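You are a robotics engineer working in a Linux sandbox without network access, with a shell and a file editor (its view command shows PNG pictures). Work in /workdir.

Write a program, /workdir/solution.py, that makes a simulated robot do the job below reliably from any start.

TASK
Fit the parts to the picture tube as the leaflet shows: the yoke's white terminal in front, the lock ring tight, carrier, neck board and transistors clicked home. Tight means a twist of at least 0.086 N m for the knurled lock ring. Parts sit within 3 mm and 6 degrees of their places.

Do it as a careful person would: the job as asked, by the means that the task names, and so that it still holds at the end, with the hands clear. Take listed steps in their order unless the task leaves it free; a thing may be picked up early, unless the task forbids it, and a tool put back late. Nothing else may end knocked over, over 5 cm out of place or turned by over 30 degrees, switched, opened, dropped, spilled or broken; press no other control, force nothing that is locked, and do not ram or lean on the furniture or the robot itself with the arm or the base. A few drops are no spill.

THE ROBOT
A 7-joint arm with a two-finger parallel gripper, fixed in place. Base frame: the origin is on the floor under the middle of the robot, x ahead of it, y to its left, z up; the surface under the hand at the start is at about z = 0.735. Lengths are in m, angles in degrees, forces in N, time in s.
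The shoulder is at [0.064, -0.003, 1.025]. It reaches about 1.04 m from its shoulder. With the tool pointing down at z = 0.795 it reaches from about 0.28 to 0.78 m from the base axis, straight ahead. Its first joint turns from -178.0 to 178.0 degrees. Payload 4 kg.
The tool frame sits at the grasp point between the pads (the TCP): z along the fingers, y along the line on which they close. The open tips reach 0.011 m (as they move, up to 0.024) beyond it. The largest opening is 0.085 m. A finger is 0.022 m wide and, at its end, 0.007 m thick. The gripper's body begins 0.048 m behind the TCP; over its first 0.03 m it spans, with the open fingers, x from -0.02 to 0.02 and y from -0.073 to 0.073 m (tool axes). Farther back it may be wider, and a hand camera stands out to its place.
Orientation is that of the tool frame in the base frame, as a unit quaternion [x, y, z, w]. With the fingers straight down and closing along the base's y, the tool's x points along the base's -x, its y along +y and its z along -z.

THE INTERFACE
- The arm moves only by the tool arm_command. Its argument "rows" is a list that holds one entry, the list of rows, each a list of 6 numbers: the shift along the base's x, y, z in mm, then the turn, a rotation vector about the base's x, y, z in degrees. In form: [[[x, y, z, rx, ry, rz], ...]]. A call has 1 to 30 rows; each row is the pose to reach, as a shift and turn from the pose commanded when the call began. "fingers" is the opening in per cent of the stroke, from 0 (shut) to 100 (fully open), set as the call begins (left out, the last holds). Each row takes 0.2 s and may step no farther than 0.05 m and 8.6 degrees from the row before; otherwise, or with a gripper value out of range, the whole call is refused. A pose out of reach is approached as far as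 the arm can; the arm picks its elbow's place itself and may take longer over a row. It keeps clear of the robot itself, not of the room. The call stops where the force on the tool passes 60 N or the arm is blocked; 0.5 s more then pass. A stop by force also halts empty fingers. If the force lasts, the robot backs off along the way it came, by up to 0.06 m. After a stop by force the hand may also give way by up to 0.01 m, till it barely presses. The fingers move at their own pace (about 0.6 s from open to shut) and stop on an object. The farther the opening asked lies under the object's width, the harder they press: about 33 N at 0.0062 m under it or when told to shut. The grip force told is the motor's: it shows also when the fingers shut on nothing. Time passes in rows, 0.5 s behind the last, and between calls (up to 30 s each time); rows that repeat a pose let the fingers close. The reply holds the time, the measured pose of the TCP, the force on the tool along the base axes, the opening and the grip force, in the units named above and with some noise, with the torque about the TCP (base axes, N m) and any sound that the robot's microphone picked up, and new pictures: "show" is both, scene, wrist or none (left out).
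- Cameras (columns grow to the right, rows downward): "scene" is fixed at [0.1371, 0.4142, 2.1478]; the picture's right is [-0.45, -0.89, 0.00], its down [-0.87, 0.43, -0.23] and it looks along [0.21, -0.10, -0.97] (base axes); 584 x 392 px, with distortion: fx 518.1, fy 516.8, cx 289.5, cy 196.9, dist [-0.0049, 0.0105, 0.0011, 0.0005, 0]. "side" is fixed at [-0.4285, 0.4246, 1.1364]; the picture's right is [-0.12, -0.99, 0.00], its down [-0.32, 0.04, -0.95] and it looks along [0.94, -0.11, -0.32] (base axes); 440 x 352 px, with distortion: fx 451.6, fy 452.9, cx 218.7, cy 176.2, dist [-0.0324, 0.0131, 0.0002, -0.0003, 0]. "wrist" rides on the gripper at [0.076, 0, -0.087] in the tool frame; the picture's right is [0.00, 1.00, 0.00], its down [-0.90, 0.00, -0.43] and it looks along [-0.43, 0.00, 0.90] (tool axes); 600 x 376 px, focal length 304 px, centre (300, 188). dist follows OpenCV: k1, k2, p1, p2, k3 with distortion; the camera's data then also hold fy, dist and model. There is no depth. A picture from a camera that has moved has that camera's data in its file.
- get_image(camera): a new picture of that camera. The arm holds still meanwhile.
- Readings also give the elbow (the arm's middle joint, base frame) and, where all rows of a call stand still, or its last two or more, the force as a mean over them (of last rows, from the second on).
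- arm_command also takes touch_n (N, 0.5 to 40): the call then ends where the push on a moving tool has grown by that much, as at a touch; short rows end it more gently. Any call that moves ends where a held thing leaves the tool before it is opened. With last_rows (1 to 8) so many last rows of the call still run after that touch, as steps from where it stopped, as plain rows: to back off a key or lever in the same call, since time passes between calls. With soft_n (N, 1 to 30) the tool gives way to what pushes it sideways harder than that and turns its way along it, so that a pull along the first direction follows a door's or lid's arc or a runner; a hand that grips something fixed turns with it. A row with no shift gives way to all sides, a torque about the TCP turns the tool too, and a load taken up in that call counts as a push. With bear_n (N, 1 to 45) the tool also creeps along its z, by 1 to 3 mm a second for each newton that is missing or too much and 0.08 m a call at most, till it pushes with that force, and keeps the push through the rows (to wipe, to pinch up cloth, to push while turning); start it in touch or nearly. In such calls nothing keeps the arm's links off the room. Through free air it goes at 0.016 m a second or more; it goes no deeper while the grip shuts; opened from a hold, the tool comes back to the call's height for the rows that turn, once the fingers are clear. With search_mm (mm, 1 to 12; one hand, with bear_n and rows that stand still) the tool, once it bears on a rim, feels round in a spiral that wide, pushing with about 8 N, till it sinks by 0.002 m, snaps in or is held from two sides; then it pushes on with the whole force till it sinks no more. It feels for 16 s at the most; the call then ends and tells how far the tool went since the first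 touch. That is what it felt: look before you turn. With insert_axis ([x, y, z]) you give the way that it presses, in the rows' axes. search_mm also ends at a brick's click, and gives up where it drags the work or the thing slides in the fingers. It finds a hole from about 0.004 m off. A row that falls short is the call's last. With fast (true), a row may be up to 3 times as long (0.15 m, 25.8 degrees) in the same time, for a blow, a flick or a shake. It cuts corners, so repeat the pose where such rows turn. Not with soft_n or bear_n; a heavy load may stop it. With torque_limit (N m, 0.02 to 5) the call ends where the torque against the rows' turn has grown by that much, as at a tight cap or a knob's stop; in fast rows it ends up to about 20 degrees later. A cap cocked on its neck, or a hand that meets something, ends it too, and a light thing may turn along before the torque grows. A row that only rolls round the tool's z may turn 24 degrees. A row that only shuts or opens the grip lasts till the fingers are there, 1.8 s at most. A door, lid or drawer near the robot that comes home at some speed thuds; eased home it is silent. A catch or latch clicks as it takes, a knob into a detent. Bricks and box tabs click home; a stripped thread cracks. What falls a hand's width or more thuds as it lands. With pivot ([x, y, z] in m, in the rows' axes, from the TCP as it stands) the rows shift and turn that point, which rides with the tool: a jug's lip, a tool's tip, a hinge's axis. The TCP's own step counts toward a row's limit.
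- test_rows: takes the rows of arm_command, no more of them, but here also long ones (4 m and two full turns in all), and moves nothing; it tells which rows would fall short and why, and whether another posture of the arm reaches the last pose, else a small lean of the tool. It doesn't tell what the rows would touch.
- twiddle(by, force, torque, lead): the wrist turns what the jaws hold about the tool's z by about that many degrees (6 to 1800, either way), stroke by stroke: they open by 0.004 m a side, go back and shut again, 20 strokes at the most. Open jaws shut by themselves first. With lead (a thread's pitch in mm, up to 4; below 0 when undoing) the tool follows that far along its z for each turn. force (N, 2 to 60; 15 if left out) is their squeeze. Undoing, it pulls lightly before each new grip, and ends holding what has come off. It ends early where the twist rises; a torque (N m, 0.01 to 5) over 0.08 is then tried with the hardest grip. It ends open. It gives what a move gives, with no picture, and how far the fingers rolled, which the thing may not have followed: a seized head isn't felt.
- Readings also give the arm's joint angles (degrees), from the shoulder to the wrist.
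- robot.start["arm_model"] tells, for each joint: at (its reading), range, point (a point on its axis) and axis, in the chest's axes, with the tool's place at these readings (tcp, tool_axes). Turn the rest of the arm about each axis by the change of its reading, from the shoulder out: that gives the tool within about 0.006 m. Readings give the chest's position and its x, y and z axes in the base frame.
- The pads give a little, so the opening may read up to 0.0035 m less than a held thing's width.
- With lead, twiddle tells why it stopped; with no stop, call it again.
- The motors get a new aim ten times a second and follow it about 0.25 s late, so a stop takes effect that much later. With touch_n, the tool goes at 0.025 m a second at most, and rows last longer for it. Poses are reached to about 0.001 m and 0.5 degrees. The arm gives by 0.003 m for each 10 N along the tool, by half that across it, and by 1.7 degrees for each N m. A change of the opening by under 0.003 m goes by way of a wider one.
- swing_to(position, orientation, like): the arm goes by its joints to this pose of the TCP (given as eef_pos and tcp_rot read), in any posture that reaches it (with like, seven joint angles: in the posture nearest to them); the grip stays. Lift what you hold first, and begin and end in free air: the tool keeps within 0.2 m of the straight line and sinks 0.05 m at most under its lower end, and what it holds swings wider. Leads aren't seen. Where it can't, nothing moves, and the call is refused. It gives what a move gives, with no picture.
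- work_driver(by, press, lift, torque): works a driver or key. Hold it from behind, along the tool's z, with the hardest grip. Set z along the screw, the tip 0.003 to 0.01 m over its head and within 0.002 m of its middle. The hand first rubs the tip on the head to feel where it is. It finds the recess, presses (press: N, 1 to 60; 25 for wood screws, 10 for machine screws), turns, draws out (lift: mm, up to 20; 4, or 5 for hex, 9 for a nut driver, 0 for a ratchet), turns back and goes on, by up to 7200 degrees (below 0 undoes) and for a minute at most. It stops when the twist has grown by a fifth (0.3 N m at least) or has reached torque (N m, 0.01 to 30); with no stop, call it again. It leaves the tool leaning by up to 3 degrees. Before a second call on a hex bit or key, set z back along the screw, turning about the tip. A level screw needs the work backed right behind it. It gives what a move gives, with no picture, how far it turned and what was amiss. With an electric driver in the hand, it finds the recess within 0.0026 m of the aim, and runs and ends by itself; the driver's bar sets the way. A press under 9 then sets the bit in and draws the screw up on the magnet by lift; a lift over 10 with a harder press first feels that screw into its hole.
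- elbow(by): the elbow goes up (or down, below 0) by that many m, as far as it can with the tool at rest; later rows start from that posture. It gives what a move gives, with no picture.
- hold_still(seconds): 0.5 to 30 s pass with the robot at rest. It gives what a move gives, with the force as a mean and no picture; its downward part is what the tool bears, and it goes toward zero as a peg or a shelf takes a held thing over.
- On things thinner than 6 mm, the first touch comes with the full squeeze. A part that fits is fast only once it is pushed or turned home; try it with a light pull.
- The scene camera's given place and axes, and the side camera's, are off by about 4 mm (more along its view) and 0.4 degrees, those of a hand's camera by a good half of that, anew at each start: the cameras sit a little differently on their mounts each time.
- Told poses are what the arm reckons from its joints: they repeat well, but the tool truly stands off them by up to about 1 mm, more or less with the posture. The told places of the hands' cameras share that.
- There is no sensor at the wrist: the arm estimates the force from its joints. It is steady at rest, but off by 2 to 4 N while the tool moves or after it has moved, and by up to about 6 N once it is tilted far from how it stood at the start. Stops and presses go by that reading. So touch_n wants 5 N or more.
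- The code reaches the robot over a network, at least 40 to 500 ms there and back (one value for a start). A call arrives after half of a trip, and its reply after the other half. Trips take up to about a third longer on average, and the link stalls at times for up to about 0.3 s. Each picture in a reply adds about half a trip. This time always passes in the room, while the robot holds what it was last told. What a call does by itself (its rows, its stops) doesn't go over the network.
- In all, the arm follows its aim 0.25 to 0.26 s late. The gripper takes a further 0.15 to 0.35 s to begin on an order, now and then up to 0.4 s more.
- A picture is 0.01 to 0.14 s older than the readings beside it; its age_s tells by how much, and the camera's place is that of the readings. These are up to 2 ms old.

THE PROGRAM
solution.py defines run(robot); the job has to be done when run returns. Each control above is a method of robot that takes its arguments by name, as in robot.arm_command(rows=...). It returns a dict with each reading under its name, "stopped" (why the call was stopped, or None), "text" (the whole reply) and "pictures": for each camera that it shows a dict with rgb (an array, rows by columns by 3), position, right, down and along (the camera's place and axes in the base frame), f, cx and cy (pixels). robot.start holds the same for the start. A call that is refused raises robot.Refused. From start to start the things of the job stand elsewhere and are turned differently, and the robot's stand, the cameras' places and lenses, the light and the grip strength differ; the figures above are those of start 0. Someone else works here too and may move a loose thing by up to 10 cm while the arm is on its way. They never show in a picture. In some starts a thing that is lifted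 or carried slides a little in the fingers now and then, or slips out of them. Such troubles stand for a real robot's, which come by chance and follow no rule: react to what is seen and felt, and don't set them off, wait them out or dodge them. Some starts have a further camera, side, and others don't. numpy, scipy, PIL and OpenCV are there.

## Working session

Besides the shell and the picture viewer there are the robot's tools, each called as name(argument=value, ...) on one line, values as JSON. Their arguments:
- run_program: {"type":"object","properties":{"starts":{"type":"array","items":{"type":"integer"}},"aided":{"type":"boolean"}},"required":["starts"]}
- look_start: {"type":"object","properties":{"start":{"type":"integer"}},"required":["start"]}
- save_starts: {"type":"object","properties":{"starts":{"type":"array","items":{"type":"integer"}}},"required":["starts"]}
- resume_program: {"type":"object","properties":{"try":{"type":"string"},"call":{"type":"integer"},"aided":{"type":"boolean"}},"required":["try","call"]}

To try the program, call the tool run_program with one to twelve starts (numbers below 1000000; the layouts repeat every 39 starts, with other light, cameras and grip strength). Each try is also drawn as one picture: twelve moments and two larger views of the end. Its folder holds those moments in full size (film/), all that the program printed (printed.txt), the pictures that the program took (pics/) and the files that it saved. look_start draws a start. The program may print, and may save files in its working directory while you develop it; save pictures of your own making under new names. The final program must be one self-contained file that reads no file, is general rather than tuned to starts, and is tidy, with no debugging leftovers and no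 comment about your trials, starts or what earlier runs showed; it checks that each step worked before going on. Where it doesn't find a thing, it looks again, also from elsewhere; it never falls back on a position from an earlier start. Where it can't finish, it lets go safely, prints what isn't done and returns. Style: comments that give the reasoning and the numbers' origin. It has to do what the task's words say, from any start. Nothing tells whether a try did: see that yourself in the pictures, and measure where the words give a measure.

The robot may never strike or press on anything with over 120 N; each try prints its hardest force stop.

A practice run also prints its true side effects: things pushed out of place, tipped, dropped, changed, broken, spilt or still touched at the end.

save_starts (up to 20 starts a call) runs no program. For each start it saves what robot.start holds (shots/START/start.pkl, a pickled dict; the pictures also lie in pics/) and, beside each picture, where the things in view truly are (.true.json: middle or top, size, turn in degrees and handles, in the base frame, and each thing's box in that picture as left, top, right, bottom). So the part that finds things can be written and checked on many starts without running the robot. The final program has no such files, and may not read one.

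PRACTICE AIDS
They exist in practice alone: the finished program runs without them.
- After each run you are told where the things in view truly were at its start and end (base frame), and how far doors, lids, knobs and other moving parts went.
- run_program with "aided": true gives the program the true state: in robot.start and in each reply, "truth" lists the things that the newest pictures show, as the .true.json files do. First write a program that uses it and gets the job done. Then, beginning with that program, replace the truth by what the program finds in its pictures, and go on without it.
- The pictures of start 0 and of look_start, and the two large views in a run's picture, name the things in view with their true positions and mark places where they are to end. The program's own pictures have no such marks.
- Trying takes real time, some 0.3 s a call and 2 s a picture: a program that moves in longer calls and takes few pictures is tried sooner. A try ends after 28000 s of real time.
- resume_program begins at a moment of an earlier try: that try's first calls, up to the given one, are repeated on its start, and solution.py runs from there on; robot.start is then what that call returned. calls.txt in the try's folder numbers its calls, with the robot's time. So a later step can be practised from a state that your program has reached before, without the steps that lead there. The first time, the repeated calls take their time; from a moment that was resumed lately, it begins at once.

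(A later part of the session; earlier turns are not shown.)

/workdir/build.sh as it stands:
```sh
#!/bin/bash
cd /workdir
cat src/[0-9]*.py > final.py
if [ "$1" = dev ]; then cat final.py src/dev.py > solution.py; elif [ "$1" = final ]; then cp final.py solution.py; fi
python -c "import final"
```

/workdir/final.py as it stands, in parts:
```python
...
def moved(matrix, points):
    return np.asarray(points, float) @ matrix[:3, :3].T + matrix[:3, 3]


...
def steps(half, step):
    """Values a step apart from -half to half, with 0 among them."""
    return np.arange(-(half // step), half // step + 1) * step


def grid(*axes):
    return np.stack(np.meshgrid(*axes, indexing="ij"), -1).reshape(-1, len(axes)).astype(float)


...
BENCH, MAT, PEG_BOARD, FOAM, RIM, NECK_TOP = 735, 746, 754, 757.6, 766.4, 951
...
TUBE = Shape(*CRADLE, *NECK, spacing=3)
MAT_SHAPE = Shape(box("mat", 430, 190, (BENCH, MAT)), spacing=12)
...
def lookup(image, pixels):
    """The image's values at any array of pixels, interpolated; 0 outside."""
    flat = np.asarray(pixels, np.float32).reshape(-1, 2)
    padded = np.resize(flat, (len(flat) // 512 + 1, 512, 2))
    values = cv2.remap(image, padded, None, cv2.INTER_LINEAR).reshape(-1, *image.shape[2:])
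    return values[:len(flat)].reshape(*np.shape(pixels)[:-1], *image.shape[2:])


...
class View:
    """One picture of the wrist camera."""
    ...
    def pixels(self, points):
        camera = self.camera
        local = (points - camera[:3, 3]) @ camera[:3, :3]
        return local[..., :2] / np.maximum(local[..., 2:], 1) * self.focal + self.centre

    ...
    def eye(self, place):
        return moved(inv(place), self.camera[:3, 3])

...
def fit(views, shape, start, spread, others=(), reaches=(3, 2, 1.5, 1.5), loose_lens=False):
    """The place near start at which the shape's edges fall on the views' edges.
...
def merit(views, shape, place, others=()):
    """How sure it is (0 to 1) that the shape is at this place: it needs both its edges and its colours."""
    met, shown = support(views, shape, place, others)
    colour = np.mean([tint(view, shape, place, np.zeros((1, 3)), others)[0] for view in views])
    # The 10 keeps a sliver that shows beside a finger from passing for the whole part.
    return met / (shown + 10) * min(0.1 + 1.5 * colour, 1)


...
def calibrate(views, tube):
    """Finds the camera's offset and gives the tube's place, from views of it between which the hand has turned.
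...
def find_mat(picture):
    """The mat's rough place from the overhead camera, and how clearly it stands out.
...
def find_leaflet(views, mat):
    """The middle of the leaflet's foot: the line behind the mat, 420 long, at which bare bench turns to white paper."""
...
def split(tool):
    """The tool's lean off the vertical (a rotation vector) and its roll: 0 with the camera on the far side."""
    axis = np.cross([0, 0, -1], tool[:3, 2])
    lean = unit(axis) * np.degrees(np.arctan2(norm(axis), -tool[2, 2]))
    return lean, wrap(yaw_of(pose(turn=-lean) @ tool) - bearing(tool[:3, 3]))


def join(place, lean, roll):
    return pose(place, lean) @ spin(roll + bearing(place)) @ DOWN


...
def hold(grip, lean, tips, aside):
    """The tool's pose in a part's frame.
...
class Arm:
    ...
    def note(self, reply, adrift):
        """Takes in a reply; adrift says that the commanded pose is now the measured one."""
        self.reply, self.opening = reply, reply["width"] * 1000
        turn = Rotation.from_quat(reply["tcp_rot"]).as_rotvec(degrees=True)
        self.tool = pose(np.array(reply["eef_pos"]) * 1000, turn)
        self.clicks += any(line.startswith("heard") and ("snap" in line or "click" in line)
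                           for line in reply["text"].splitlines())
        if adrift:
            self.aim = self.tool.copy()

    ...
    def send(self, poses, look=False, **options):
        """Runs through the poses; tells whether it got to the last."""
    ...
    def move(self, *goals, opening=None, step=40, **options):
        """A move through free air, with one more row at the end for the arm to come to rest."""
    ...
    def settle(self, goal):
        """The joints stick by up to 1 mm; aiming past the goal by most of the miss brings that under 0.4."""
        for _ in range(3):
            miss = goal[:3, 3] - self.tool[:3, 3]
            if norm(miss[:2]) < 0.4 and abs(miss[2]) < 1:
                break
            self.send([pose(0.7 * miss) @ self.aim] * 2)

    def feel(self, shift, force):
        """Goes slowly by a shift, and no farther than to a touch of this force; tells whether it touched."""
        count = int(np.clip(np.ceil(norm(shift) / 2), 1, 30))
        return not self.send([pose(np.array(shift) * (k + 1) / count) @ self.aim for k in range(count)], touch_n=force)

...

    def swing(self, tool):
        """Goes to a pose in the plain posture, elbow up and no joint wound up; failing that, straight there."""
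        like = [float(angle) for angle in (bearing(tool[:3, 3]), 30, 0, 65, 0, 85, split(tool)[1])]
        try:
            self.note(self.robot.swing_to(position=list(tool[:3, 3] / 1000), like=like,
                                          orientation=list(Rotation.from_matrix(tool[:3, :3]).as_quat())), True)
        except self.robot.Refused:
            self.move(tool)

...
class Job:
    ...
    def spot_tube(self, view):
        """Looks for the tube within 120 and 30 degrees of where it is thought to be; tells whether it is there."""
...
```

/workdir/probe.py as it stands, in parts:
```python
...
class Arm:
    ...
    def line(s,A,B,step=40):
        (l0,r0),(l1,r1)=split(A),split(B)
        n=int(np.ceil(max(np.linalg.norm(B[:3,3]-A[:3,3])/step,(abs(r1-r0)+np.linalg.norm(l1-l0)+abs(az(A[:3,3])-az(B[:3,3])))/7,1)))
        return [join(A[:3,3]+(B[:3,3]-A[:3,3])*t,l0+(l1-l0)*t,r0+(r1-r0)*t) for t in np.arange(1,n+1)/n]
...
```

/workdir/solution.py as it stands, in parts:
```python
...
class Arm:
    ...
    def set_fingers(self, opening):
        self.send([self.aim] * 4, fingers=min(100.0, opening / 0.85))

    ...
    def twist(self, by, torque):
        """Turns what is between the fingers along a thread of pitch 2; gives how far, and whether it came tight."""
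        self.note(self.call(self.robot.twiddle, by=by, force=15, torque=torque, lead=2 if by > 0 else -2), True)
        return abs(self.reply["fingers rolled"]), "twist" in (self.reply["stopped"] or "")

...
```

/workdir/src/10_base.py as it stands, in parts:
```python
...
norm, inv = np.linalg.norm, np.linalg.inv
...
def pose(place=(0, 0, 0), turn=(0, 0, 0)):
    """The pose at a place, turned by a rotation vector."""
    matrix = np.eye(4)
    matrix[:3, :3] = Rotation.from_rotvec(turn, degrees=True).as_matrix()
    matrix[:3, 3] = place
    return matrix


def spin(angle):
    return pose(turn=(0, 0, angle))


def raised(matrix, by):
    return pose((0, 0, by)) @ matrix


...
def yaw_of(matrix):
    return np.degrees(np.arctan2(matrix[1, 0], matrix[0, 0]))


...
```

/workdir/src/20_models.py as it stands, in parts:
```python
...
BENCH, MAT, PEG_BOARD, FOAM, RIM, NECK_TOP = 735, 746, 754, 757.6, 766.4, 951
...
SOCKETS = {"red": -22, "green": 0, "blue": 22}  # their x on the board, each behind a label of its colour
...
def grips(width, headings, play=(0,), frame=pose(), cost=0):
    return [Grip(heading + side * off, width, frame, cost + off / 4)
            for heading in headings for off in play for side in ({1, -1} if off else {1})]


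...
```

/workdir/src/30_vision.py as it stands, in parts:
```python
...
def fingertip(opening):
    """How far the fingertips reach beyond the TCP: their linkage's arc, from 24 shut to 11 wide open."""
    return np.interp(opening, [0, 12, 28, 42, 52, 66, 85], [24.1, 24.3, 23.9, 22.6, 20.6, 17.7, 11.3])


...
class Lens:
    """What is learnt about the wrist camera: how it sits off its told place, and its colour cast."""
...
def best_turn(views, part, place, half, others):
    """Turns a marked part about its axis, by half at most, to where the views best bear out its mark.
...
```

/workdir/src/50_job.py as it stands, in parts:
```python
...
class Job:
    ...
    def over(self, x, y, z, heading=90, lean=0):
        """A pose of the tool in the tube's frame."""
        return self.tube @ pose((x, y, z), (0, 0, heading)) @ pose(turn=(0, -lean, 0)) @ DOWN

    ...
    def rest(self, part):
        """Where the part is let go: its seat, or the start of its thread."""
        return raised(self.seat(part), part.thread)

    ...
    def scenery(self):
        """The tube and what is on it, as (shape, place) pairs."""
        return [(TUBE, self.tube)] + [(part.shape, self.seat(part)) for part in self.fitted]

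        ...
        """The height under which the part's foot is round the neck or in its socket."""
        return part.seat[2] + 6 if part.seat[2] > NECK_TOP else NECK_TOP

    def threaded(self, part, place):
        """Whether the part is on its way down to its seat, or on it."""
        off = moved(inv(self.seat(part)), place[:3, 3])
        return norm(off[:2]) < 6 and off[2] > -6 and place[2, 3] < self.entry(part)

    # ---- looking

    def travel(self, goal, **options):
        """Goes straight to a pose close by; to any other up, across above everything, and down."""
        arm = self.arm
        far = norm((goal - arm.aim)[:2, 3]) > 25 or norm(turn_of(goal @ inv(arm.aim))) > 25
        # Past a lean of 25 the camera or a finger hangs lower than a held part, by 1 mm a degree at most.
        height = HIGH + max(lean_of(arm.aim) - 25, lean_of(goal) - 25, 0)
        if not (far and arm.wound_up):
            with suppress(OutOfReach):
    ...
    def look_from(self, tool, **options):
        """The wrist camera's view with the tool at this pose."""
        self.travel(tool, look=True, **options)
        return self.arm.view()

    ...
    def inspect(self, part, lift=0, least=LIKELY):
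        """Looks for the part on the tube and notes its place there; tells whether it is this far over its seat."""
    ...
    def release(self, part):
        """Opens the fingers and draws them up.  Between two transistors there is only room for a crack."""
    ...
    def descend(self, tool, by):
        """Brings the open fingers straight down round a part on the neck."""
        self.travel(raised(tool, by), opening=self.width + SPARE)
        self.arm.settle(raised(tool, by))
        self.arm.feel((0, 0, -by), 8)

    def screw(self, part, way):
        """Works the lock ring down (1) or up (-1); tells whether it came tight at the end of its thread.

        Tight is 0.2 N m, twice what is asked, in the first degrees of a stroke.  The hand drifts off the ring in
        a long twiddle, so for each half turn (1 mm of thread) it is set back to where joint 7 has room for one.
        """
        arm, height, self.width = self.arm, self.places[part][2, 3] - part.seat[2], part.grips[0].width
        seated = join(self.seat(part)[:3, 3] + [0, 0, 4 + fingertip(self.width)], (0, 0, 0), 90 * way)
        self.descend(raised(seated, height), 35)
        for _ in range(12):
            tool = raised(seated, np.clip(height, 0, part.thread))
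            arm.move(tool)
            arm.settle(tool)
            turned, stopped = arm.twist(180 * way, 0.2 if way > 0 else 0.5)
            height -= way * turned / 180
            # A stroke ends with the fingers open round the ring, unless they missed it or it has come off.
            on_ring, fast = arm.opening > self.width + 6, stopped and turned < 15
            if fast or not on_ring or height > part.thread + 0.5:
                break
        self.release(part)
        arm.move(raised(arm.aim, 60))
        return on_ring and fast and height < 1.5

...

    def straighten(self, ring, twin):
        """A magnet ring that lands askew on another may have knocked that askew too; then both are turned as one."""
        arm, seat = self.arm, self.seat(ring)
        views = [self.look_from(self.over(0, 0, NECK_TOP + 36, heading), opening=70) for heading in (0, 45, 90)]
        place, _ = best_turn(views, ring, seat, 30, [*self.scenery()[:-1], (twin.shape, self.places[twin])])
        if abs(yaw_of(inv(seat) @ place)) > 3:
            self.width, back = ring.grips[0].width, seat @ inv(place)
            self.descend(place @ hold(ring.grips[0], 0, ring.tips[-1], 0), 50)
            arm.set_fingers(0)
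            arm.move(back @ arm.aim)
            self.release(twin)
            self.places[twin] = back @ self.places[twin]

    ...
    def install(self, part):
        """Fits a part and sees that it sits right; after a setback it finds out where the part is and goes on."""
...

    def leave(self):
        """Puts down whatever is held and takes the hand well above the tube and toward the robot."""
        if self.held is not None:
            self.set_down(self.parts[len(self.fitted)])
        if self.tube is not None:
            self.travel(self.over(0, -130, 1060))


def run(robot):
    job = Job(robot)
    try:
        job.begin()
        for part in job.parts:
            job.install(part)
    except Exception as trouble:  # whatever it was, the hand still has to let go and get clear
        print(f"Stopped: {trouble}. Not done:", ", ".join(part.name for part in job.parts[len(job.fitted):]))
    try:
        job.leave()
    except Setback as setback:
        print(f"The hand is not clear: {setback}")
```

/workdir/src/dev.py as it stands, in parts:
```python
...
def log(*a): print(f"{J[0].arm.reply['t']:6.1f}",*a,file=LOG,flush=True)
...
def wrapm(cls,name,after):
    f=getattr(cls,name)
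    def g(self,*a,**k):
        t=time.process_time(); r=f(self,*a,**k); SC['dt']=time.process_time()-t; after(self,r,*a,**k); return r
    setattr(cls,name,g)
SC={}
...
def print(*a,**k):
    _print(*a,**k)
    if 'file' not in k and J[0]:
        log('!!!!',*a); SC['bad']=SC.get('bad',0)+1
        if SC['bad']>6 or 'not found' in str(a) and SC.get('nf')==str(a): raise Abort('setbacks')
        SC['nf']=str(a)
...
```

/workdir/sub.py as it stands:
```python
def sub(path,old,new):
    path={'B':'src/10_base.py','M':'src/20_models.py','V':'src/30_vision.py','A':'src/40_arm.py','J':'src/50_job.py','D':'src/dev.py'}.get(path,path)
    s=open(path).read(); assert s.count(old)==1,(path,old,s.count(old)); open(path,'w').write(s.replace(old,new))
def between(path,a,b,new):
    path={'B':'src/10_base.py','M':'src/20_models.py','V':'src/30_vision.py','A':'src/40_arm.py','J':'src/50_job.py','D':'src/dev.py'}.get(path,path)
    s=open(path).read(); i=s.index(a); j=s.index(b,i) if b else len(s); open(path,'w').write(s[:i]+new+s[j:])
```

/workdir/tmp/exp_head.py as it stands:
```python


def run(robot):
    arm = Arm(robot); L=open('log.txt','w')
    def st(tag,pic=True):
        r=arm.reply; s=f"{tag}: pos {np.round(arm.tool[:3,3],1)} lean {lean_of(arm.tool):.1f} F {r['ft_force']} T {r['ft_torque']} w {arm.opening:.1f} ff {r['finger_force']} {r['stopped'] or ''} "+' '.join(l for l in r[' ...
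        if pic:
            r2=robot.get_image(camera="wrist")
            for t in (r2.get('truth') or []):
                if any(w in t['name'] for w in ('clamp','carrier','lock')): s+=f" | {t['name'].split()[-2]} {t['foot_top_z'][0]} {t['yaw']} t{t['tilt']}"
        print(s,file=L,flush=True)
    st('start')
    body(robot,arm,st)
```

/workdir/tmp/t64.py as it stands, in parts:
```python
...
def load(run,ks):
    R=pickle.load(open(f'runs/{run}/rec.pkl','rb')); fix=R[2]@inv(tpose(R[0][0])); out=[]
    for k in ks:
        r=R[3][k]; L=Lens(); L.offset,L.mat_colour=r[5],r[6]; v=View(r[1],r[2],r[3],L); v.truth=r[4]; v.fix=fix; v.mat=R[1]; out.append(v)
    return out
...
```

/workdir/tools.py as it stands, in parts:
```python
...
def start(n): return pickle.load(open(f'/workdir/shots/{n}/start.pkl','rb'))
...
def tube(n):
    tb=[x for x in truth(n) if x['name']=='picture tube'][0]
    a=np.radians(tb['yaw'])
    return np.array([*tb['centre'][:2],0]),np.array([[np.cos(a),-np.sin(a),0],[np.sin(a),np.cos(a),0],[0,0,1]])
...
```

```bash
cd /workdir; cat $(ls -d runs/* | tail -1)/log.txt
```

```text
start: pos [500.9 280.4 954.6] lean 0.3 F [-1.0, 0.8, -0.4] T [-0.19, 0.07, 0.16] w 54.5 ff 0.1   | yoke 0.884 -46.0 t0 | ring 0.894 -46.0 t0 | lock 0.928 -169.0 t0
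tw0: pos [500.5 279.9 954.6] lean 0.2 F [-2.1, 0.0, -0.2] T [-0.08, -0.15, 0.29] w 60.8 ff 0.1  heard: pop fingers rolled: 15.0 strokes: 1 | yoke 0.884 -47.0 t0 | ring 0.894 -60.0 t0 | lock 0.928 176.0 t0
tw1: pos [501.  279.9 954.7] lean 0.1 F [-1.3, -0.5, 0.5] T [0.0, -0.08, 0.22] w 60.3 ff 0.0  fingers rolled: 15.0 strokes: 1 | yoke 0.884 -47.0 t0 | ring 0.894 -75.0 t0 | lock 0.928 161.0 t0
tw2: pos [500.1 280.2 955. ] lean 0.2 F [-1.7, -0.9, 1.0] T [0.05, -0.13, 0.12] w 60.8 ff 0.1  fingers rolled: 15.0 strokes: 1 | yoke 0.884 -47.0 t0 | ring 0.894 -83.0 t0 | lock 0.928 145.0 t0
tw3: pos [500.  280.1 955.2] lean 0.2 F [-1.9, -0.6, 0.0] T [0.01, -0.32, 0.15] w 60.8 ff 0.0  fingers rolled: 15.0 strokes: 1 | yoke 0.884 -47.0 t0 | ring 0.894 -98.0 t0 | lock 0.928 130.0 t0
tw4: pos [500.2 280.1 955.2] lean 0.1 F [-1.3, -0.5, -0.8] T [0.07, -0.18, 0.14] w 60.8 ff 0.1  fingers rolled: 15.0 strokes: 1 | yoke 0.884 -47.0 t0 | ring 0.894 -111.0 t0 | lock 0.928 115.0 t0
tw5: pos [499.7 280.2 955.3] lean 0.4 F [-1.5, -0.8, 0.0] T [0.11, -0.14, 0.12] w 60.8 ff 0.1  fingers rolled: 15.0 strokes: 1 | yoke 0.884 -47.0 t0 | ring 0.894 -122.0 t0 | lock 0.928 100.0 t0
tw90: pos [499.8 280.7 955. ] lean 0.3 F [-2.4, -0.4, -0.6] T [-0.1, -0.2, 0.19] w 60.8 ff 0.0  fingers rolled: 90.0 strokes: 2 | yoke 0.884 -49.0 t0 | ring 0.894 160.0 t0 | lock 0.928 10.0 t0
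tw90: pos [500.2 280.5 954.6] lean 0.2 F [-1.4, 0.2, -0.8] T [-0.17, -0.14, 0.14] w 60.8 ff 0.0  fingers rolled: 90.0 strokes: 2 | yoke 0.884 -51.0 t0 | ring 0.894 98.0 t0 | lock 0.927 -80.0 t0
```

```bash
cd /workdir && cat > tmp/mk.sh <<'E'
#!/bin/bash
cd /workdir; cat tmp/final_043.py tmp/exp_head.py > solution.py; cat >> solution.py
E
chmod +x tmp/mk.sh; tmp/mk.sh <<'E'
def body(robot,arm,st):
    print(arm.tool[:3,:3].round(2))
    for w in (48,44.5,41,38,0):
        arm.set_fingers(w); st(f'w{w}')
    arm.set_fingers(54); st('open')
    arm.twist(15,0.2); st('tw')
    arm.twist(90,0.2); st('tw90')
E
```

```text
(no output)
```

resume_program(try="043_start1008", call=191, aided=true)

```text
start 1008: the program ran to its end; ended at 599 s after 17 calls; force stops 0; side effects: none; picture: runs/046_start1008/film.png
truly, at the start (base frame, m): picture tube middle [0.5, 0.281, 0.848], turned -45.0 degrees; deflection yoke middle [0.572, 0.093, 0.769], turned -80.0 degrees; yoke clamp middle [0.814, 0.126, 0.751], turned -59.0 degrees; black magnet ring middle [0.307, 0.526, 0.765], turned -45.0 degrees; black magnet ring middle [0.292, 0.413, 0.765], turned -45.0 degrees; white spacer ring middle [0.194, 0.513, 0.765], turned -45.0 degrees; red magnet ring middle [0.406, 0.427, 0.765], turned -45.0 degrees; red magnet ring middle [0.243, 0.463, 0.765], turned -45.0 degrees; white spacer ring middle [0.356, 0.476, 0.765], turned -45.0 degrees; blue magnet ring middle [0.341, 0.363, 0.765], turned -45.0 degrees; blue magnet ring middle [0.258, 0.576, 0.765], turned -45.0 degrees; ring carrier middle [0.645, 0.048, 0.767], turned -45.0 degrees; knurled lock ring middle [0.723, 0.142, 0.751], turned -167.0 degrees; neck board middle [0.788,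 0.052, 0.757], turned -45.0 degrees; red gun transistor middle [0.733, -0.002, 0.765], turned -45.0 degrees; green gun transistor middle [0.679, -0.055, 0.765], turned -45.0 degrees
truly, at the end (base frame, m): picture tube middle [0.5, 0.281, 0.848], turned -45.0 degrees; deflection yoke middle [0.5, 0.281, 0.861], turned -47.0 degrees; yoke clamp middle [0.503, 0.278, 0.889], turned -46.0 degrees; black magnet ring middle [0.5, 0.281, 0.9], turned -46.0 degrees; black magnet ring middle [0.5, 0.281, 0.903], turned -46.0 degrees; white spacer ring middle [0.5, 0.281, 0.905], turned -46.0 degrees; red magnet ring middle [0.5, 0.281, 0.911], turned -46.0 degrees; red magnet ring middle [0.5, 0.28, 0.908], turned -45.0 degrees; white spacer ring middle [0.5, 0.281, 0.914], turned -46.0 degrees; blue magnet ring middle [0.5, 0.281, 0.917], turned -46.0 degrees; blue magnet ring middle [0.5, 0.281, 0.92], turned -45.0 degrees; ring carrier middle [0.5, 0.281, 0.915], turned -46.0 degrees; knurled lock ring middle [0.5, 0.281, 0.932], turned 87.0 degrees; neck board middle [0.788, 0.052, 0.757], turned -45.0 degrees; red gun transistor middle [0.733, -0.002, 0.765], turned -45.0 degrees; green gun transistor middle [0.679, -0.055, 0.765], turned -45.0 degrees
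[[-0.54  0.84  0.  ]
 [ 0.84  0.54  0.01]
 [ 0.    0.01 -1.  ]]
```

```bash
cd /workdir; cat $(ls -d runs/* | tail -1)/log.txt
```

```text
start: pos [500.9 280.4 954.6] lean 0.3 F [-1.0, 0.8, -0.4] T [-0.19, 0.07, 0.16] w 54.5 ff 0.1   | yoke 0.884 -46.0 t0 | ring 0.894 -46.0 t0 | lock 0.928 -169.0 t0
w48: pos [500.9 280.4 954.6] lean 0.3 F [-0.8, 1.2, 0.0] T [-0.27, 0.09, 0.2] w 48.0 ff 0.1   | yoke 0.884 -46.0 t0 | ring 0.894 -46.0 t0 | lock 0.928 -169.0 t0
w44.5: pos [500.9 280.4 954.6] lean 0.3 F [-1.0, 1.0, -0.1] T [-0.24, 0.05, 0.2] w 44.0 ff 0.1   | yoke 0.884 -46.0 t0 | ring 0.894 -46.0 t0 | lock 0.928 -169.0 t0
w41: pos [500.6 280.2 954.6] lean 0.2 F [-2.0, 0.4, -0.1] T [-0.28, 0.08, 0.23] w 41.2 ff 0.5   | yoke 0.884 -46.0 t0 | ring 0.894 -46.0 t0 | lock 0.928 -169.0 t0
w38: pos [500.4 280.1 954.7] lean 0.1 F [-2.5, -1.5, 0.3] T [-0.22, 0.02, 0.21] w 40.7 ff 10.7   | yoke 0.884 -46.0 t0 | ring 0.894 -46.0 t0 | lock 0.928 -169.0 t0
w0: pos [500.4 280.1 954.8] lean 0.1 F [-2.9, -2.0, 0.0] T [-0.09, -0.06, 0.2] w 40.7 ff 28.7   | yoke 0.884 -46.0 t0 | ring 0.894 -46.0 t0 | lock 0.928 -169.0 t0
open: pos [500.8 280.9 954.8] lean 0.1 F [-1.0, 0.8, 0.1] T [-0.3, -0.02, 0.26] w 54.7 ff 0.1   | yoke 0.884 -46.0 t0 | ring 0.894 -46.0 t0 | lock 0.928 -169.0 t0
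tw: pos [500.1 280.2 954.9] lean 0.3 F [-1.6, -0.7, 0.7] T [0.01, -0.11, 0.13] w 60.3 ff 0.0  fingers rolled: 15.0 strokes: 1 | yoke 0.884 -46.0 t0 | ring 0.894 -46.0 t0 | lock 0.928 176.0 t0
tw90: pos [499.5 280.6 954.4] lean 0.2 F [-0.8, 0.9, -0.7] T [-0.23, -0.22, 0.22] w 60.3 ff 0.0  fingers rolled: 90.0 strokes: 2 | yoke 0.884 -46.0 t0 | ring 0.894 -46.0 t0 | lock 0.927 87.0 t0
```

```bash
cd /workdir && tmp/mk.sh <<'E'
def body(robot,arm,st):
    arm.set_fingers(0); st('w0')
    arm.set_fingers(54); st('open')
    home=arm.aim.copy()
    # sideways and upward loads while gripping, to see what lets the catch go
    arm.set_fingers(0); st('w0')
    for name,d in (('y',home[:3,1]),('-y',-home[:3,1]),('x',home[:3,0]),('-x',-home[:3,0])):
        for s in (1,2,3):
            arm.send([pose(d*s)@home]*3); st(f'{name}{s}',False)
        arm.send([home]*3); st('back')
    for s in (1,2,3,4,5,6):
        arm.send([raised(home,s)]*3); st(f'up{s}',False)
    st('end')
E
```

```text
(no output)
```

resume_program(try="043_start1008", call=191, aided=true)

```text
start 1008: the program ran to its end; ended at 607 s after 34 calls; force stops 0; side effects: crt lock is still touched; picture: runs/047_start1008/film.png
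truly, at the start (base frame, m): picture tube middle [0.5, 0.281, 0.848], turned -45.0 degrees; deflection yoke middle [0.572, 0.093, 0.769], turned -80.0 degrees; yoke clamp middle [0.814, 0.126, 0.751], turned -59.0 degrees; black magnet ring middle [0.307, 0.526, 0.765], turned -45.0 degrees; black magnet ring middle [0.292, 0.413, 0.765], turned -45.0 degrees; white spacer ring middle [0.194, 0.513, 0.765], turned -45.0 degrees; red magnet ring middle [0.406, 0.427, 0.765], turned -45.0 degrees; red magnet ring middle [0.243, 0.463, 0.765], turned -45.0 degrees; white spacer ring middle [0.356, 0.476, 0.765], turned -45.0 degrees; blue magnet ring middle [0.341, 0.363, 0.765], turned -45.0 degrees; blue magnet ring middle [0.258, 0.576, 0.765], turned -45.0 degrees; ring carrier middle [0.645, 0.048, 0.767], turned -45.0 degrees; knurled lock ring middle [0.723, 0.142, 0.751], turned -167.0 degrees; neck board middle [0.788, 0.052, 0.757], turned -45.0 degrees; red gun transistor middle [0.733, -0.002, 0.765], turned -45.0 degrees; green gun transistor middle [0.679, -0.055, 0.765], turned -45.0 degrees
truly, at the end (base frame, m): picture tube middle [0.5, 0.281, 0.848], turned -45.0 degrees; deflection yoke middle [0.5, 0.281, 0.861], turned -47.0 degrees; yoke clamp middle [0.503, 0.278, 0.889], turned -47.0 degrees; black magnet ring middle [0.5, 0.281, 0.905], turned -46.0 degrees; black magnet ring middle [0.5, 0.281, 0.908], turned -46.0 degrees; white spacer ring middle [0.5, 0.281, 0.911], turned -46.0 degrees; red magnet ring middle [0.501, 0.281, 0.917], turned -46.0 degrees; red magnet ring middle [0.501, 0.281, 0.914], turned -44.0 degrees; white spacer ring middle [0.501, 0.281, 0.92], turned -46.0 degrees; blue magnet ring middle [0.501, 0.281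, 0.923], turned -46.0 degrees; blue magnet ring middle [0.5, 0.281, 0.926], turned -46.0 degrees; ring carrier middle [0.5, 0.281, 0.921], turned -46.0 degrees; knurled lock ring middle [0.5, 0.281, 0.938], turned -169.0 degrees; neck board middle [0.788, 0.052, 0.757], turned -45.0 degrees; red gun transistor middle [0.733, -0.002, 0.765], turned -45.0 degrees; green gun transistor middle [0.679, -0.055, 0.765], turned -45.0 degrees
```

```bash
cd /workdir; cat $(ls -d runs/* | tail -1)/log.txt
```

```text
start: pos [500.9 280.4 954.6] lean 0.3 F [-1.0, 0.8, -0.4] T [-0.19, 0.07, 0.16] w 54.5 ff 0.1   | yoke 0.884 -46.0 t0 | ring 0.894 -46.0 t0 | lock 0.928 -169.0 t0
w0: pos [500.5 280.4 954.7] lean 0.2 F [-1.4, -0.3, 0.1] T [-0.3, 0.02, 0.14] w 40.7 ff 29.7  heard: pop | yoke 0.884 -47.0 t0 | ring 0.894 -46.0 t0 | lock 0.928 -169.0 t0
open: pos [501.1 281.2 954.7] lean 0.2 F [-1.5, 0.8, -0.2] T [-0.23, -0.11, 0.15] w 54.7 ff 0.0   | yoke 0.884 -47.0 t0 | ring 0.894 -46.0 t0 | lock 0.928 -169.0 t0
w0: pos [500.6 280.5 955. ] lean 0.1 F [-4.2, 0.4, -0.1] T [-0.19, -0.03, 0.15] w 40.7 ff 29.5   | yoke 0.884 -47.0 t0 | ring 0.894 -47.0 t0 | lock 0.928 -169.0 t0
y1: pos [500.7 280.6 955. ] lean 0.3 F [-5.5, -1.1, 0.2] T [-0.18, -0.04, 0.15] w 40.7 ff 29.5  
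y2: pos [500.8 280.7 955.1] lean 0.4 F [-8.1, -2.7, 1.1] T [-0.21, -0.01, 0.16] w 40.7 ff 29.3  
y3: pos [500.9 280.7 955.1] lean 0.4 F [-8.0, -2.8, 1.1] T [-0.18, 0.0, 0.16] w 40.7 ff 29.7  
back: pos [500.7 280.5 955. ] lean 0.1 F [-2.8, 0.4, -0.2] T [-0.26, -0.09, 0.19] w 40.7 ff 29.9   | yoke 0.884 -47.0 t0 | ring 0.894 -47.0 t0 | lock 0.928 -169.0 t0
-y1: pos [500.3 280.  955. ] lean 0.0 F [-2.0, 0.7, -0.1] T [-0.17, -0.13, 0.13] w 40.7 ff 29.8  
-y2: pos [499.9 280.1 954.8] lean 0.1 F [0.3, 2.0, 0.2] T [-0.1, -0.18, 0.11] w 40.7 ff 29.6  
-y3: pos [499.7 280.1 954.8] lean 0.3 F [0.9, 2.0, 0.3] T [-0.08, -0.2, 0.12] w 40.7 ff 30.3  
back: pos [500.6 280.5 955.1] lean 0.1 F [-2.3, -0.6, 0.4] T [-0.08, -0.06, 0.07] w 40.7 ff 29.5   | yoke 0.884 -47.0 t0 | ring 0.894 -47.0 t0 | lock 0.928 -169.0 t0
x1: pos [500.6 280.7 955.1] lean 0.2 F [-3.2, -2.1, 0.7] T [-0.12, -0.07, 0.08] w 40.7 ff 29.6  
x2: pos [500.1 281.  955.1] lean 0.1 F [-1.2, -2.5, 0.1] T [-0.1, -0.09, 0.08] w 40.7 ff 29.4  
x3: pos [500.1 281.  955.1] lean 0.3 F [-1.6, -4.4, 0.2] T [-0.1, -0.11, 0.07] w 40.7 ff 29.7  
back: pos [500.5 280.7 955. ] lean 0.2 F [-3.4, -1.0, -0.1] T [-0.07, -0.13, 0.07] w 40.7 ff 29.3   | yoke 0.884 -47.0 t0 | ring 0.894 -47.0 t0 | lock 0.928 -169.0 t0
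-x1: pos [500.7 280.6 954.9] lean 0.1 F [-3.2, 2.0, 0.0] T [-0.05, -0.11, 0.09] w 40.7 ff 29.5  
-x2: pos [500.8 280.5 954.9] lean 0.2 F [-5.0, 2.1, -0.5] T [0.0, -0.14, 0.12] w 40.7 ff 29.9  
-x3: pos [500.8 280.5 954.9] lean 0.2 F [-5.0, 2.2, -0.4] T [-0.02, -0.16, 0.11] w 40.7 ff 29.7  
back: pos [500.7 280.5 954.9] lean 0.2 F [-2.6, 0.7, -0.5] T [0.0, -0.21, 0.11] w 40.7 ff 29.7   | yoke 0.884 -47.0 t0 | ring 0.894 -47.0 t0 | lock 0.928 -169.0 t0
up1: pos [500.7 280.5 954.9] lean 0.2 F [-2.3, 0.4, -0.7] T [-0.01, -0.21, 0.11] w 40.7 ff 29.4  
up2: pos [500.6 280.7 956.5] lean 0.2 F [-2.2, -0.1, -1.0] T [0.01, -0.23, 0.09] w 40.7 ff 30.1  
up3: pos [500.7 280.5 957.3] lean 0.2 F [-2.5, 0.0, -1.2] T [0.01, -0.26, 0.07] w 40.7 ff 29.7  
up4: pos [500.8 280.6 958.2] lean 0.2 F [-2.2, -0.2, -1.3] T [0.0, -0.21, 0.13] w 40.7 ff 29.9  
up5: pos [500.8 280.6 958.9] lean 0.2 F [-2.4, 0.0, -1.2] T [-0.03, -0.24, 0.13] w 40.7 ff 29.3  
up6: pos [500.6 280.5 960.6] lean 0.2 F [-2.4, -0.1, -1.5] T [-0.06, -0.26, 0.08] w 40.7 ff 29.7  
end: pos [500.6 280.5 960.6] lean 0.2 F [-2.4, -0.1, -1.5] T [-0.06, -0.26, 0.08] w 40.7 ff 29.7   | yoke 0.884 -47.0 t0 | ring 0.9 -46.0 t0 | lock 0.933 -169.0 t0
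```

```bash
cd /workdir && for f in runs/0[23]*/log.txt runs/040*/log.txt; do if grep -q "== blue transistor" $f && grep -q "== carrier" $f; then echo -n "$(grep -c 'heard:.*snap' $f)/$(grep -c 'heard:.*pop' $f) "; fi; done; echo; grep -n "clicks" src/*.py; grep -n "def best_turn" -A32 src/30_vision*; cat sub.py; cp -r src src_bak_1055
```

```text
5/0 4/0 5/0 5/0 5/0 5/0 6/1 5/0 5/0 5/0 5/0 5/0 5/0 5/0 5/0 5/0 5/0 5/0 5/0 5/0 5/0 5/0 5/0 4/0 5/0 5/0 5/0 5/0 
src/20_models.py:207:    clicks: bool = False
src/20_models.py:220:        return not (self.holder and self.clicks)
src/20_models.py:251:    parts.append(Part("carrier", CARRIER, (0, 0, 894), 0, holds, (27, 31), clicks=True))
src/20_models.py:263:    parts.append(Part("neck board", BOARD, (0, 0, 942), 360, holds, (4, 6), clicks=True, angular=True))
src/20_models.py:272:                          clicks=True, angular=True))
src/40_arm.py:137:        self.robot, self.lens, self.clicks = robot, Lens(), 0
src/40_arm.py:145:        self.clicks += any(line.startswith("heard") and ("snap" in line or "click" in line)
src/50_job.py:354:        for drop, tool in product(np.arange(0, 0.5 if part.clicks else 12, 0.5), tools):
src/50_job.py:559:        arm, clicks = self.arm, self.arm.clicks
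src/50_job.py:562:            return arm.clicks == clicks and arm.tool[2, 3] > tool[2, 3] + 2.5
src/50_job.py:565:        stuck = arm.feel((0, 0, tool[2, 3] - arm.tool[2, 3] - 4 * part.clicks), 10) and held_up()
src/50_job.py:571:        if stuck or not part.clicks:
src/50_job.py:573:        # A catch clicks 2 short of home, and friction can hold the part there.  Aiming 11 past home gives some 15 N.
src/50_job.py:575:        return arm.clicks > clicks
src/50_job.py:584:            if self.push_home(part, tool, search=attempt or part.clicks):
src/50_job.py:672:        return part not in self.places and self.inspect(part, part.thread, 0.3) and not (part.clicks or part.thread)
src/dev.py:123:        x=(-1 if p.holder and not p.clicks else 1)*rng.uniform(115,250); y=rng.uniform(-60,50)
284:def best_turn(views, part, place, half, others):
285-    """Turns a marked part about its axis, by half at most, to where the views best bear out its mark.
286-
287-    Gives that place, and its lead over any clearly different turn (a mark in plain view leads by 4 or more).
288-    """
289-    shape, sectors, fine = part.shape, steps(half, 12), np.arange(-6, 6)
290-    angles, evidence = sectors[:, None] + fine, np.zeros((len(sectors), len(fine)))
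291-    turns = np.array([spin(angle)[:3, :3].T for angle in fine])
292-    for view, (k, sector) in product(views, enumerate(sectors)):
293-        turned = place @ spin(sector)
294-        points, weights, normals = mark_of(view, shape, turned, others)
295-        faces = shape.patches(view.eye(turned))[0]
296-        faces = faces[(shape.body.gap(faces) > 0.3) & view.shows(moved(turned, faces), others)]
297-        if len(points):
298-            pixels = view.pixels(moved(turned, points @ turns))
299-            # An edge that a turn only slides along itself could as well be a rim of something else.
300-            telling = 0.3 + np.abs((unit(pixels[-1] - pixels[0]) * normals).sum(1))
301-            likeness = view.likeness(shape.solids[-1].colour)
302-            colour = lookup(likeness, view.pixels(moved(turned, faces @ turns))).mean(1) if len(faces) else 1
303-            evidence[k] += view.grain(pixels, normals, 0.7) @ (weights * telling) * np.minimum(0.2 + 1.3 * colour, 1)
304-    evidence -= np.minimum(np.abs(angles) / 6, 2)  # where little shows, the turn that was expected wins
305-    best = angles.flat[evidence.argmax()]
306-    return place @ spin(best), evidence.max() - evidence[np.abs(wrap(angles - best, part.period)) > 12].max()
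307-
308-
309-def sightings(view, part, colours, possible):
310-    """The possible spots of the part's size where edges in all of these colours come thickest, best first."""
311-    shape, (rows, columns) = part.shape, view.fingers.shape
312-    pixels = grid(range(rows), range(columns))[:, ::-1].reshape(rows, columns, 2)
313-    spots = view.on_level(pixels, part.level + shape.middle[2])
314-    edges = norm(view.slopes, axis=2) * view.fingers * possible(spots)
315-    size = 0.3 * shape.size * view.focal / (view.camera[2, 3] - part.level)
316-    shares = [cv2.GaussianBlur(view.likeness(colour) * edges, (0, 0), size) for colour in colours]
def sub(path,old,new):
    path={'B':'src/10_base.py','M':'src/20_models.py','V':'src/30_vision.py','A':'src/40_arm.py','J':'src/50_job.py','D':'src/dev.py'}.get(path,path)
    s=open(path).read(); assert s.count(old)==1,(path,old,s.count(old)); open(path,'w').write(s.replace(old,new))
def between(path,a,b,new):
    path={'B':'src/10_base.py','M':'src/20_models.py','V':'src/30_vision.py','A':'src/40_arm.py','J':'src/50_job.py','D':'src/dev.py'}.get(path,path)
    s=open(path).read(); i=s.index(a); j=s.index(b,i) if b else len(s); open(path,'w').write(s[:i]+new+s[j:])
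```

```bash
cd /workdir && for f in runs/0[23]*/log.txt runs/040*/log.txt; do if grep -q "== blue transistor" $f && [ $(grep -c 'heard:.*snap' $f) = 4 ]; then echo $f; tail -2 $(dirname $f)/printed.txt | cut -c1-150; fi; done
cat > tmp/e.py <<'E'
from sub import *
sub('A','''        self.robot, self.lens, self.clicks = robot, Lens(), 0
''','''        self.robot, self.lens = robot, Lens()
        self.catches = 0  # how many hold: one snaps or clicks as it takes, and pops as it lets go
''')
between('A','        self.clicks += any(','        if adrift:','''        heard = " ".join(line for line in reply["text"].splitlines() if line.startswith("heard"))
        self.catches += heard.count("snap") + heard.count("click") - heard.count("pop")
''')
sub('A','''    def swing(self, tool):''','''    def ease_shut(self, width):
        """Closes in steps to a squeeze of some 10 N.  Fingers that shut at one go can jolt a catch open."""
        for opening in (width + 2.5, width - 1, width - 4):
            self.set_fingers(opening)

    def swing(self, tool):''')
sub('J','''        arm, clicks = self.arm, self.arm.clicks
''','''        arm, catches = self.arm, self.arm.catches
''')
sub('J','return arm.clicks == clicks and','return arm.catches <= catches and')
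sub('J','return arm.clicks > clicks','return arm.catches > catches')
sub('J','''    # ---- looking
''','''    def unlatched(self):
        """Whether the catch of a fitted part has let go."""
        return self.arm.catches < sum(part.clicks for part in self.fitted)

    # ---- looking
''')
between('J','    def screw(self, part, way):','    def straighten(','''    def round_ring(self, part, height, roll):
        """The tool's pose with the pads round the lock ring, which is this high over its seat, and clear of the rings."""
        return join(self.seat(part)[:3, 3] + [0, 0, height + 4 + fingertip(self.width)], (0, 0, 0), roll)

    def screw(self, part, way):
        """Works the lock ring down (1) or up (-1); tells whether it came tight at the end of its thread.

        Tight is 0.2 N m, twice what is asked, in the first degrees of a stroke.  The hand drifts off the ring in
        a long twiddle, so for each half turn (1 mm of thread) it is set back to where joint 7 has room for one.
        """
        arm, height, tight = self.arm, self.places[part][2, 3] - part.seat[2], False
        self.descend(self.round_ring(part, height, 90 * way), 35)
        for _ in range(12):
            tool = self.round_ring(part, np.clip(height, 0, part.thread), 90 * way)
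            arm.move(tool)
            arm.settle(tool)
            arm.ease_shut(self.width)
            if self.unlatched():
                break
            turned, stopped = arm.twist(180 * way, 0.2 if way > 0 else 0.5)
            height -= way * turned / 180
            # A stroke ends with the fingers open round the ring, unless they missed it or it has come off.
            on_ring, fast = arm.opening > self.width + 6, stopped and turned < 15
            tight = on_ring and fast and height < 1.5
            if fast or not on_ring or height > part.thread + 0.5:
                break
        self.release(part)
        arm.move(raised(arm.aim, 60))
        return tight

    def relatch(self, part):
        """A loose carrier follows the lock ring and takes the rings along, so that turns it back and presses it home."""
        arm, seat, height = self.arm, self.seat(part), self.places[part][2, 3] - part.seat[2]
        for attempt in range(6):
            # Going back the way it came (clockwise, up to 160) also undoes its drag on the clamp below.
            back = (20 - self.tabs_off(self.fitted[-1], 90, (part.shape, self.places[part]))) % 180 - 20
            self.descend(self.round_ring(part, height, -back / 2), 35)
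            arm.ease_shut(self.width)
            if abs(back) < 3 or attempt == 5:
                break
            arm.move(seat @ spin(back) @ inv(seat) @ arm.aim)
            self.release(part)
        arm.feel((0, 0, -11), 20)
        self.release(part)

    def tighten(self, part):
        """Screws the lock ring home; tells whether it is tight there.  If not, it is run back up for a new start."""
        self.width = part.grips[0].width
        for _ in range(5):
            self.inspect(part, part.thread)
            if part not in self.places or self.places[part][2, 3] > self.rest(part)[2, 3] + 2.5:
                return False
            if self.unlatched():
                self.relatch(part)
            tight = self.screw(part, 1)
            if self.unlatched():
                continue
            if self.inspect(part) and tight:
                return True
            if part in self.places:
                self.screw(part, -1)
        return False

    def tabs_off(self, ring, half, cover):
        """How far the last fitted ring is turned, by half at most, as seen from three sides past a part that covers it."""
        seat = self.seat(ring)
        views = [self.look_from(self.over(0, 0, NECK_TOP + 36, heading), opening=70) for heading in (0, 45, 90)]
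        return yaw_of(inv(seat) @ best_turn(views, ring, seat, half, [*self.scenery()[:-1], cover])[0])

''')
between('J','''        arm, seat = self.arm, self.seat(ring)
        views = [self.look_from(self.over(0, 0, NECK_TOP + 36, heading), opening=70) for heading in (0, 45, 90)]
        place, _ = best_turn''','''            arm.set_fingers(0)
            arm.move(back @ arm.aim)''','''        arm, seat = self.arm, self.seat(ring)
        off = self.tabs_off(ring, 30, (twin.shape, self.places[twin]))
        if abs(off) > 3:
            self.width, back = ring.grips[0].width, seat @ spin(-off) @ inv(seat)
            self.descend(seat @ spin(off) @ hold(ring.grips[0], 0, ring.tips[-1], 0), 50)
''')
sub('J','''    def leave(self):''','''    def secure(self):
        """If a catch was heard to let go, presses on the transistors, and through them on the board, till it takes."""
        for part in self.fitted[-len(SOCKETS):]:
            if self.unlatched():
                above = self.over(*part.seat[:2], part.seat[2] + part.shape.high[2] + fingertip(0) + 15)
                self.travel(above, opening=0)
                self.arm.feel((0, 0, -15 - 11), 20)
                self.arm.move(above)
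        if self.unlatched():
            print("Not done: a catch has let go and does not take again")

    def leave(self):''')
sub('J','''            job.install(part)
''','''            job.install(part)
        job.secure()
''')
E
./py tmp/e.py && ./build.sh && awk 'length>120{print FILENAME": "FNR}' src/[0-9]*.py; grep -n "def straighten" -A14 src/50_job.py
```

```text
runs/024_start45/log.txt
blue transistor: it needs a new grip
ABORT setbacks
runs/040_start204/log.txt
blue transistor: it was not found
ABORT setbacks
src/50_job.py: 615
src/50_job.py: 645
src/50_job.py: 678
683:    def straighten(self, ring, twin):
684-        """A magnet ring that lands askew on another may have knocked that askew too; then both are turned as one."""
685-        arm, seat = self.arm, self.seat(ring)
686-        off = self.tabs_off(ring, 30, (twin.shape, self.places[twin]))
687-        if abs(off) > 3:
688-            self.width, back = ring.grips[0].width, seat @ spin(-off) @ inv(seat)
689-            self.descend(seat @ spin(off) @ hold(ring.grips[0], 0, ring.tips[-1], 0), 50)
690-            arm.set_fingers(0)
691-            arm.move(back @ arm.aim)
692-            self.release(twin)
693-            self.places[twin] = back @ self.places[twin]
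694-
695-    def recover(self, part):
696-        """Frees the hand after a setback, unless it still holds the part; tells whether the part fell into place."""
697-        arm, on_twin = self.arm, self.fitted and self.fitted[-1].shape is part.shape
```

```bash
cd /workdir && cat > tmp/e.py <<'E'
from sub import *
sub('J',"""The tool's pose with the pads round the lock ring, which is this high over its seat, and clear of the rings.""","""The tool's pose with the pads round the lock ring, this high over its seat, and 4 above the rings.""")
sub('J',"""A loose carrier follows the lock ring and takes the rings along, so that turns it back and presses it home.""","""A loose carrier follows the lock ring, rings and all; so by that it is turned back and pressed home.""")
sub('J',"""How far the last fitted ring is turned, by half at most, as seen from three sides past a part that covers it.""","""How far the last fitted ring is turned, by half at most, as seen from three sides past what covers it.""")
sub('J','''            arm.ease_shut(self.width)
            if abs(back) < 3''','''            arm.set_fingers(0)
            if abs(back) < 3''')
E
./py tmp/e.py && ./build.sh && awk 'length>120{print FILENAME": "FNR}' src/[0-9]*.py
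cat > tmp/recon.py <<'E'
# state of a final-build run from its saved pictures
import sys,json,glob,pickle; sys.path.insert(0,'/workdir')
from final import *
run=sys.argv[1]
def pic(f):
    d=json.load(open(f[:-3]+'json')); d['rgb']=cv2.imread(f)[...,::-1].copy(); return d
F=sorted(glob.glob(f'runs/{run}/pics/*_wrist.png')); lens=Lens()
p0=pic(F[0]); v0=View(p0,np.eye(4),85,lens)
cam=np.eye(4); cam[:3,:3]=np.array([[0,1,0],[-.9026,0,-.4305],[-.4305,0,.9026]]).T; cam[:3,3]=(76,0,-87)
def view(f):
    v=View(pic(f),np.eye(4),85,lens); v.tool=v.told@inv(cam); return v
V=[view(f) for f in F[1:9]]
job=Job.__new__(Job); job.fitted=[]
job.mat,_=find_mat(pic(f'runs/{run}/pics/000_scene.png')); job.tube=job.mat@pose((0,55,0))
bare=moved(job.mat,grid(steps(120,10),np.arange(-150,-60,10),[MAT])); lens.mat_colour=np.median(lookup(V[0].rgb,V[0].pixels(bare)),0)
print(job.spot_tube(V[0])); job.tube=calibrate(V[:5],job.tube)
job.mat=fit(V[5:],MAT_SHAPE,job.mat,[20,20,.01,.01,.01,2],job.scenery(),(25,20,12,6,3,2))
print(job.tube[:3,3],yaw_of(job.tube),lens.offset[:3,3],merit(V[:5],TUBE,job.tube))
A=lambda m:f'np.array({np.asarray(m).tolist()})'
open(f'tmp/state_{run}.py','w').write(f'''

def mkjob(robot,n):
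    job=Job(robot); job.mat,job.tube,job.leaflet={A(job.mat)},{A(job.tube)},{A(find_leaflet(V,job.mat))}
    job.arm.lens.offset,job.arm.lens.mat_colour={A(lens.offset)},{A(lens.mat_colour)}
    job.fitted=job.parts[:n]; job.arm.catches=sum(p.clicks for p in job.fitted); SC['fix']=np.eye(4)
    return job
''')
E
./py tmp/recon.py 043_start1008
cat >> src/dev.py <<'E'
def _truth(job):
    return [(t['name'].split()[-2],t['foot_top_z'][0],t['yaw']) for t in job.arm.reply.get('truth') or [] if any(w in t['name'] for w in ('clamp','carrier','lock','blue mag'))]
wrapm(Job,'tabs_off',lambda s,r,*a:log('  tabs off',round(r,1),_truth(s)))
E
./build.sh dev; cat tmp/state_043_start1008.py >> solution.py; cat >> solution.py <<'E'
def _run(robot):
    job=mkjob(robot,11); part=job.parts[11]; arm=job.arm; job.width=42
    arm.twist(180,0.2); job.release(part); arm.move(raised(arm.aim,60))
    log('catches',arm.catches,'->',job.tighten(part),arm.catches,_truth(job))
    job.leave()
E
```

```text
True
[ 5.00712032e+02  2.81123188e+02 -1.64534520e-05] -45.71298395201752 [1.95056653 0.34467826 1.56611815] 0.8297612176843288
```

resume_program(try="043_start1008", call=191, aided=true)

```text
start 1008: the program ran to its end; ended at 747 s after 52 calls; force stops 0; side effects: none; picture: runs/048_start1008/film.png
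truly, at the start (base frame, m): picture tube middle [0.5, 0.281, 0.848], turned -45.0 degrees; deflection yoke middle [0.572, 0.093, 0.769], turned -80.0 degrees; yoke clamp middle [0.814, 0.126, 0.751], turned -59.0 degrees; black magnet ring middle [0.307, 0.526, 0.765], turned -45.0 degrees; black magnet ring middle [0.292, 0.413, 0.765], turned -45.0 degrees; white spacer ring middle [0.194, 0.513, 0.765], turned -45.0 degrees; red magnet ring middle [0.406, 0.427, 0.765], turned -45.0 degrees; red magnet ring middle [0.243, 0.463, 0.765], turned -45.0 degrees; white spacer ring middle [0.356, 0.476, 0.765], turned -45.0 degrees; blue magnet ring middle [0.341, 0.363, 0.765], turned -45.0 degrees; blue magnet ring middle [0.258, 0.576, 0.765], turned -45.0 degrees; ring carrier middle [0.645, 0.048, 0.767], turned -45.0 degrees; knurled lock ring middle [0.723, 0.142, 0.751], turned -167.0 degrees; neck board middle [0.788, 0.052, 0.757], turned -45.0 degrees; red gun transistor middle [0.733, -0.002, 0.765], turned -45.0 degrees; green gun transistor middle [0.679, -0.055, 0.765], turned -45.0 degrees
truly, at the end (base frame, m): picture tube middle [0.5, 0.281, 0.848], turned -45.0 degrees; deflection yoke middle [0.501, 0.281, 0.861], turned -47.0 degrees; yoke clamp middle [0.503, 0.279, 0.889], turned -46.0 degrees; black magnet ring middle [0.5, 0.281, 0.9], turned -46.0 degrees; black magnet ring middle [0.5, 0.281, 0.903], turned -46.0 degrees; white spacer ring middle [0.5, 0.281, 0.906], turned -46.0 degrees; red magnet ring middle [0.5, 0.281, 0.912], turned -46.0 degrees; red magnet ring middle [0.501, 0.281, 0.909], turned -45.0 degrees; blue magnet ring middle [0.5, 0.281, 0.918], turned -46.0 degrees; blue magnet ring middle [0.5, 0.281, 0.921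], turned -46.0 degrees; ring carrier middle [0.5, 0.281, 0.915], turned -46.0 degrees; knurled lock ring middle [0.5, 0.281, 0.927], turned 180.0 degrees; neck board middle [0.788, 0.052, 0.757], turned -45.0 degrees; red gun transistor middle [0.733, -0.002, 0.765], turned -45.0 degrees; green gun transistor middle [0.679, -0.055, 0.765], turned -45.0 degrees; blue gun transistor middle [0.706, -0.029, 0.765], turned -45.0 degrees
```

```bash
cd /workdir; cut -c1-220 $(ls -d runs/* | tail -1)/log.txt
```

```text
 581.2      > fingers rolled: 180.0
 581.2   release w 60.3 at - F [-1.2, -0.1, 0.1]
 591.2   inspect#0 True [-0.  0.  6.] y0.0 t0.0 [0.29, 0.78] ERR[0.4 0.6 1. ] y0.3 truetilt 0
 618.3      > fingers rolled: 180.0
 643.1      > fingers rolled: 180.0
 665.6      > fingers rolled: 180.0
 688.2      > fingers rolled: 180.0
 711.3      > fingers rolled: 180.0
 736.2      > fingers rolled: 11.0
 736.2      > STOP the twist at the wrist rose to the torque asked for w 60.1 F [-1.7, -0.3, -0.4] at [  0.   -0.8 949.5]
 736.2   release w 60.1 at - F [-1.7, -0.3, -0.4]
 744.7   inspect#1 True [0. 0. 0.] y0.0 t0.0 [0.74, 0.74] ERR[ 0.4  0.6 -0. ] y0.3 truetilt 0
 744.7 catches 1 -> True 1 [('yoke', 0.884, -46.0), ('magnet', 0.916, -46.0), ('magnet', 0.919, -46.0), ('ring', 0.894, -46.0), ('lock', 0.922, 180.0)]
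 747.2 end; real 227
```

```bash
cd /workdir && ./build.sh dev; cat tmp/state_043_start1008.py >> solution.py; cat >> solution.py <<'E'
def _run(robot):
    job=mkjob(robot,11); part=job.parts[11]; arm=job.arm; job.width=42; home=arm.aim.copy()
    for rep in range(2):
        arm.set_fingers(0); arm.send([raised(home,k) for k in (2,4,6,6,6)]); arm.send([raised(home,k) for k in (3,1,1)]); arm.set_fingers(54); arm.move(home)
        arm.twist(180,0.2); job.release(part); arm.move(raised(arm.aim,60))
        job.inspect(part,6); log('catches',arm.catches,_truth(job))
        if rep: break
        job.relatch(part); job.inspect(part,6); log('catches',arm.catches,_truth(job))
        home=job.round_ring(part,5.5,90); job.descend(home,35)
    log('->',job.tighten(part),arm.catches,_truth(job))
    job.leave()
E
```

```text
(no output)
```

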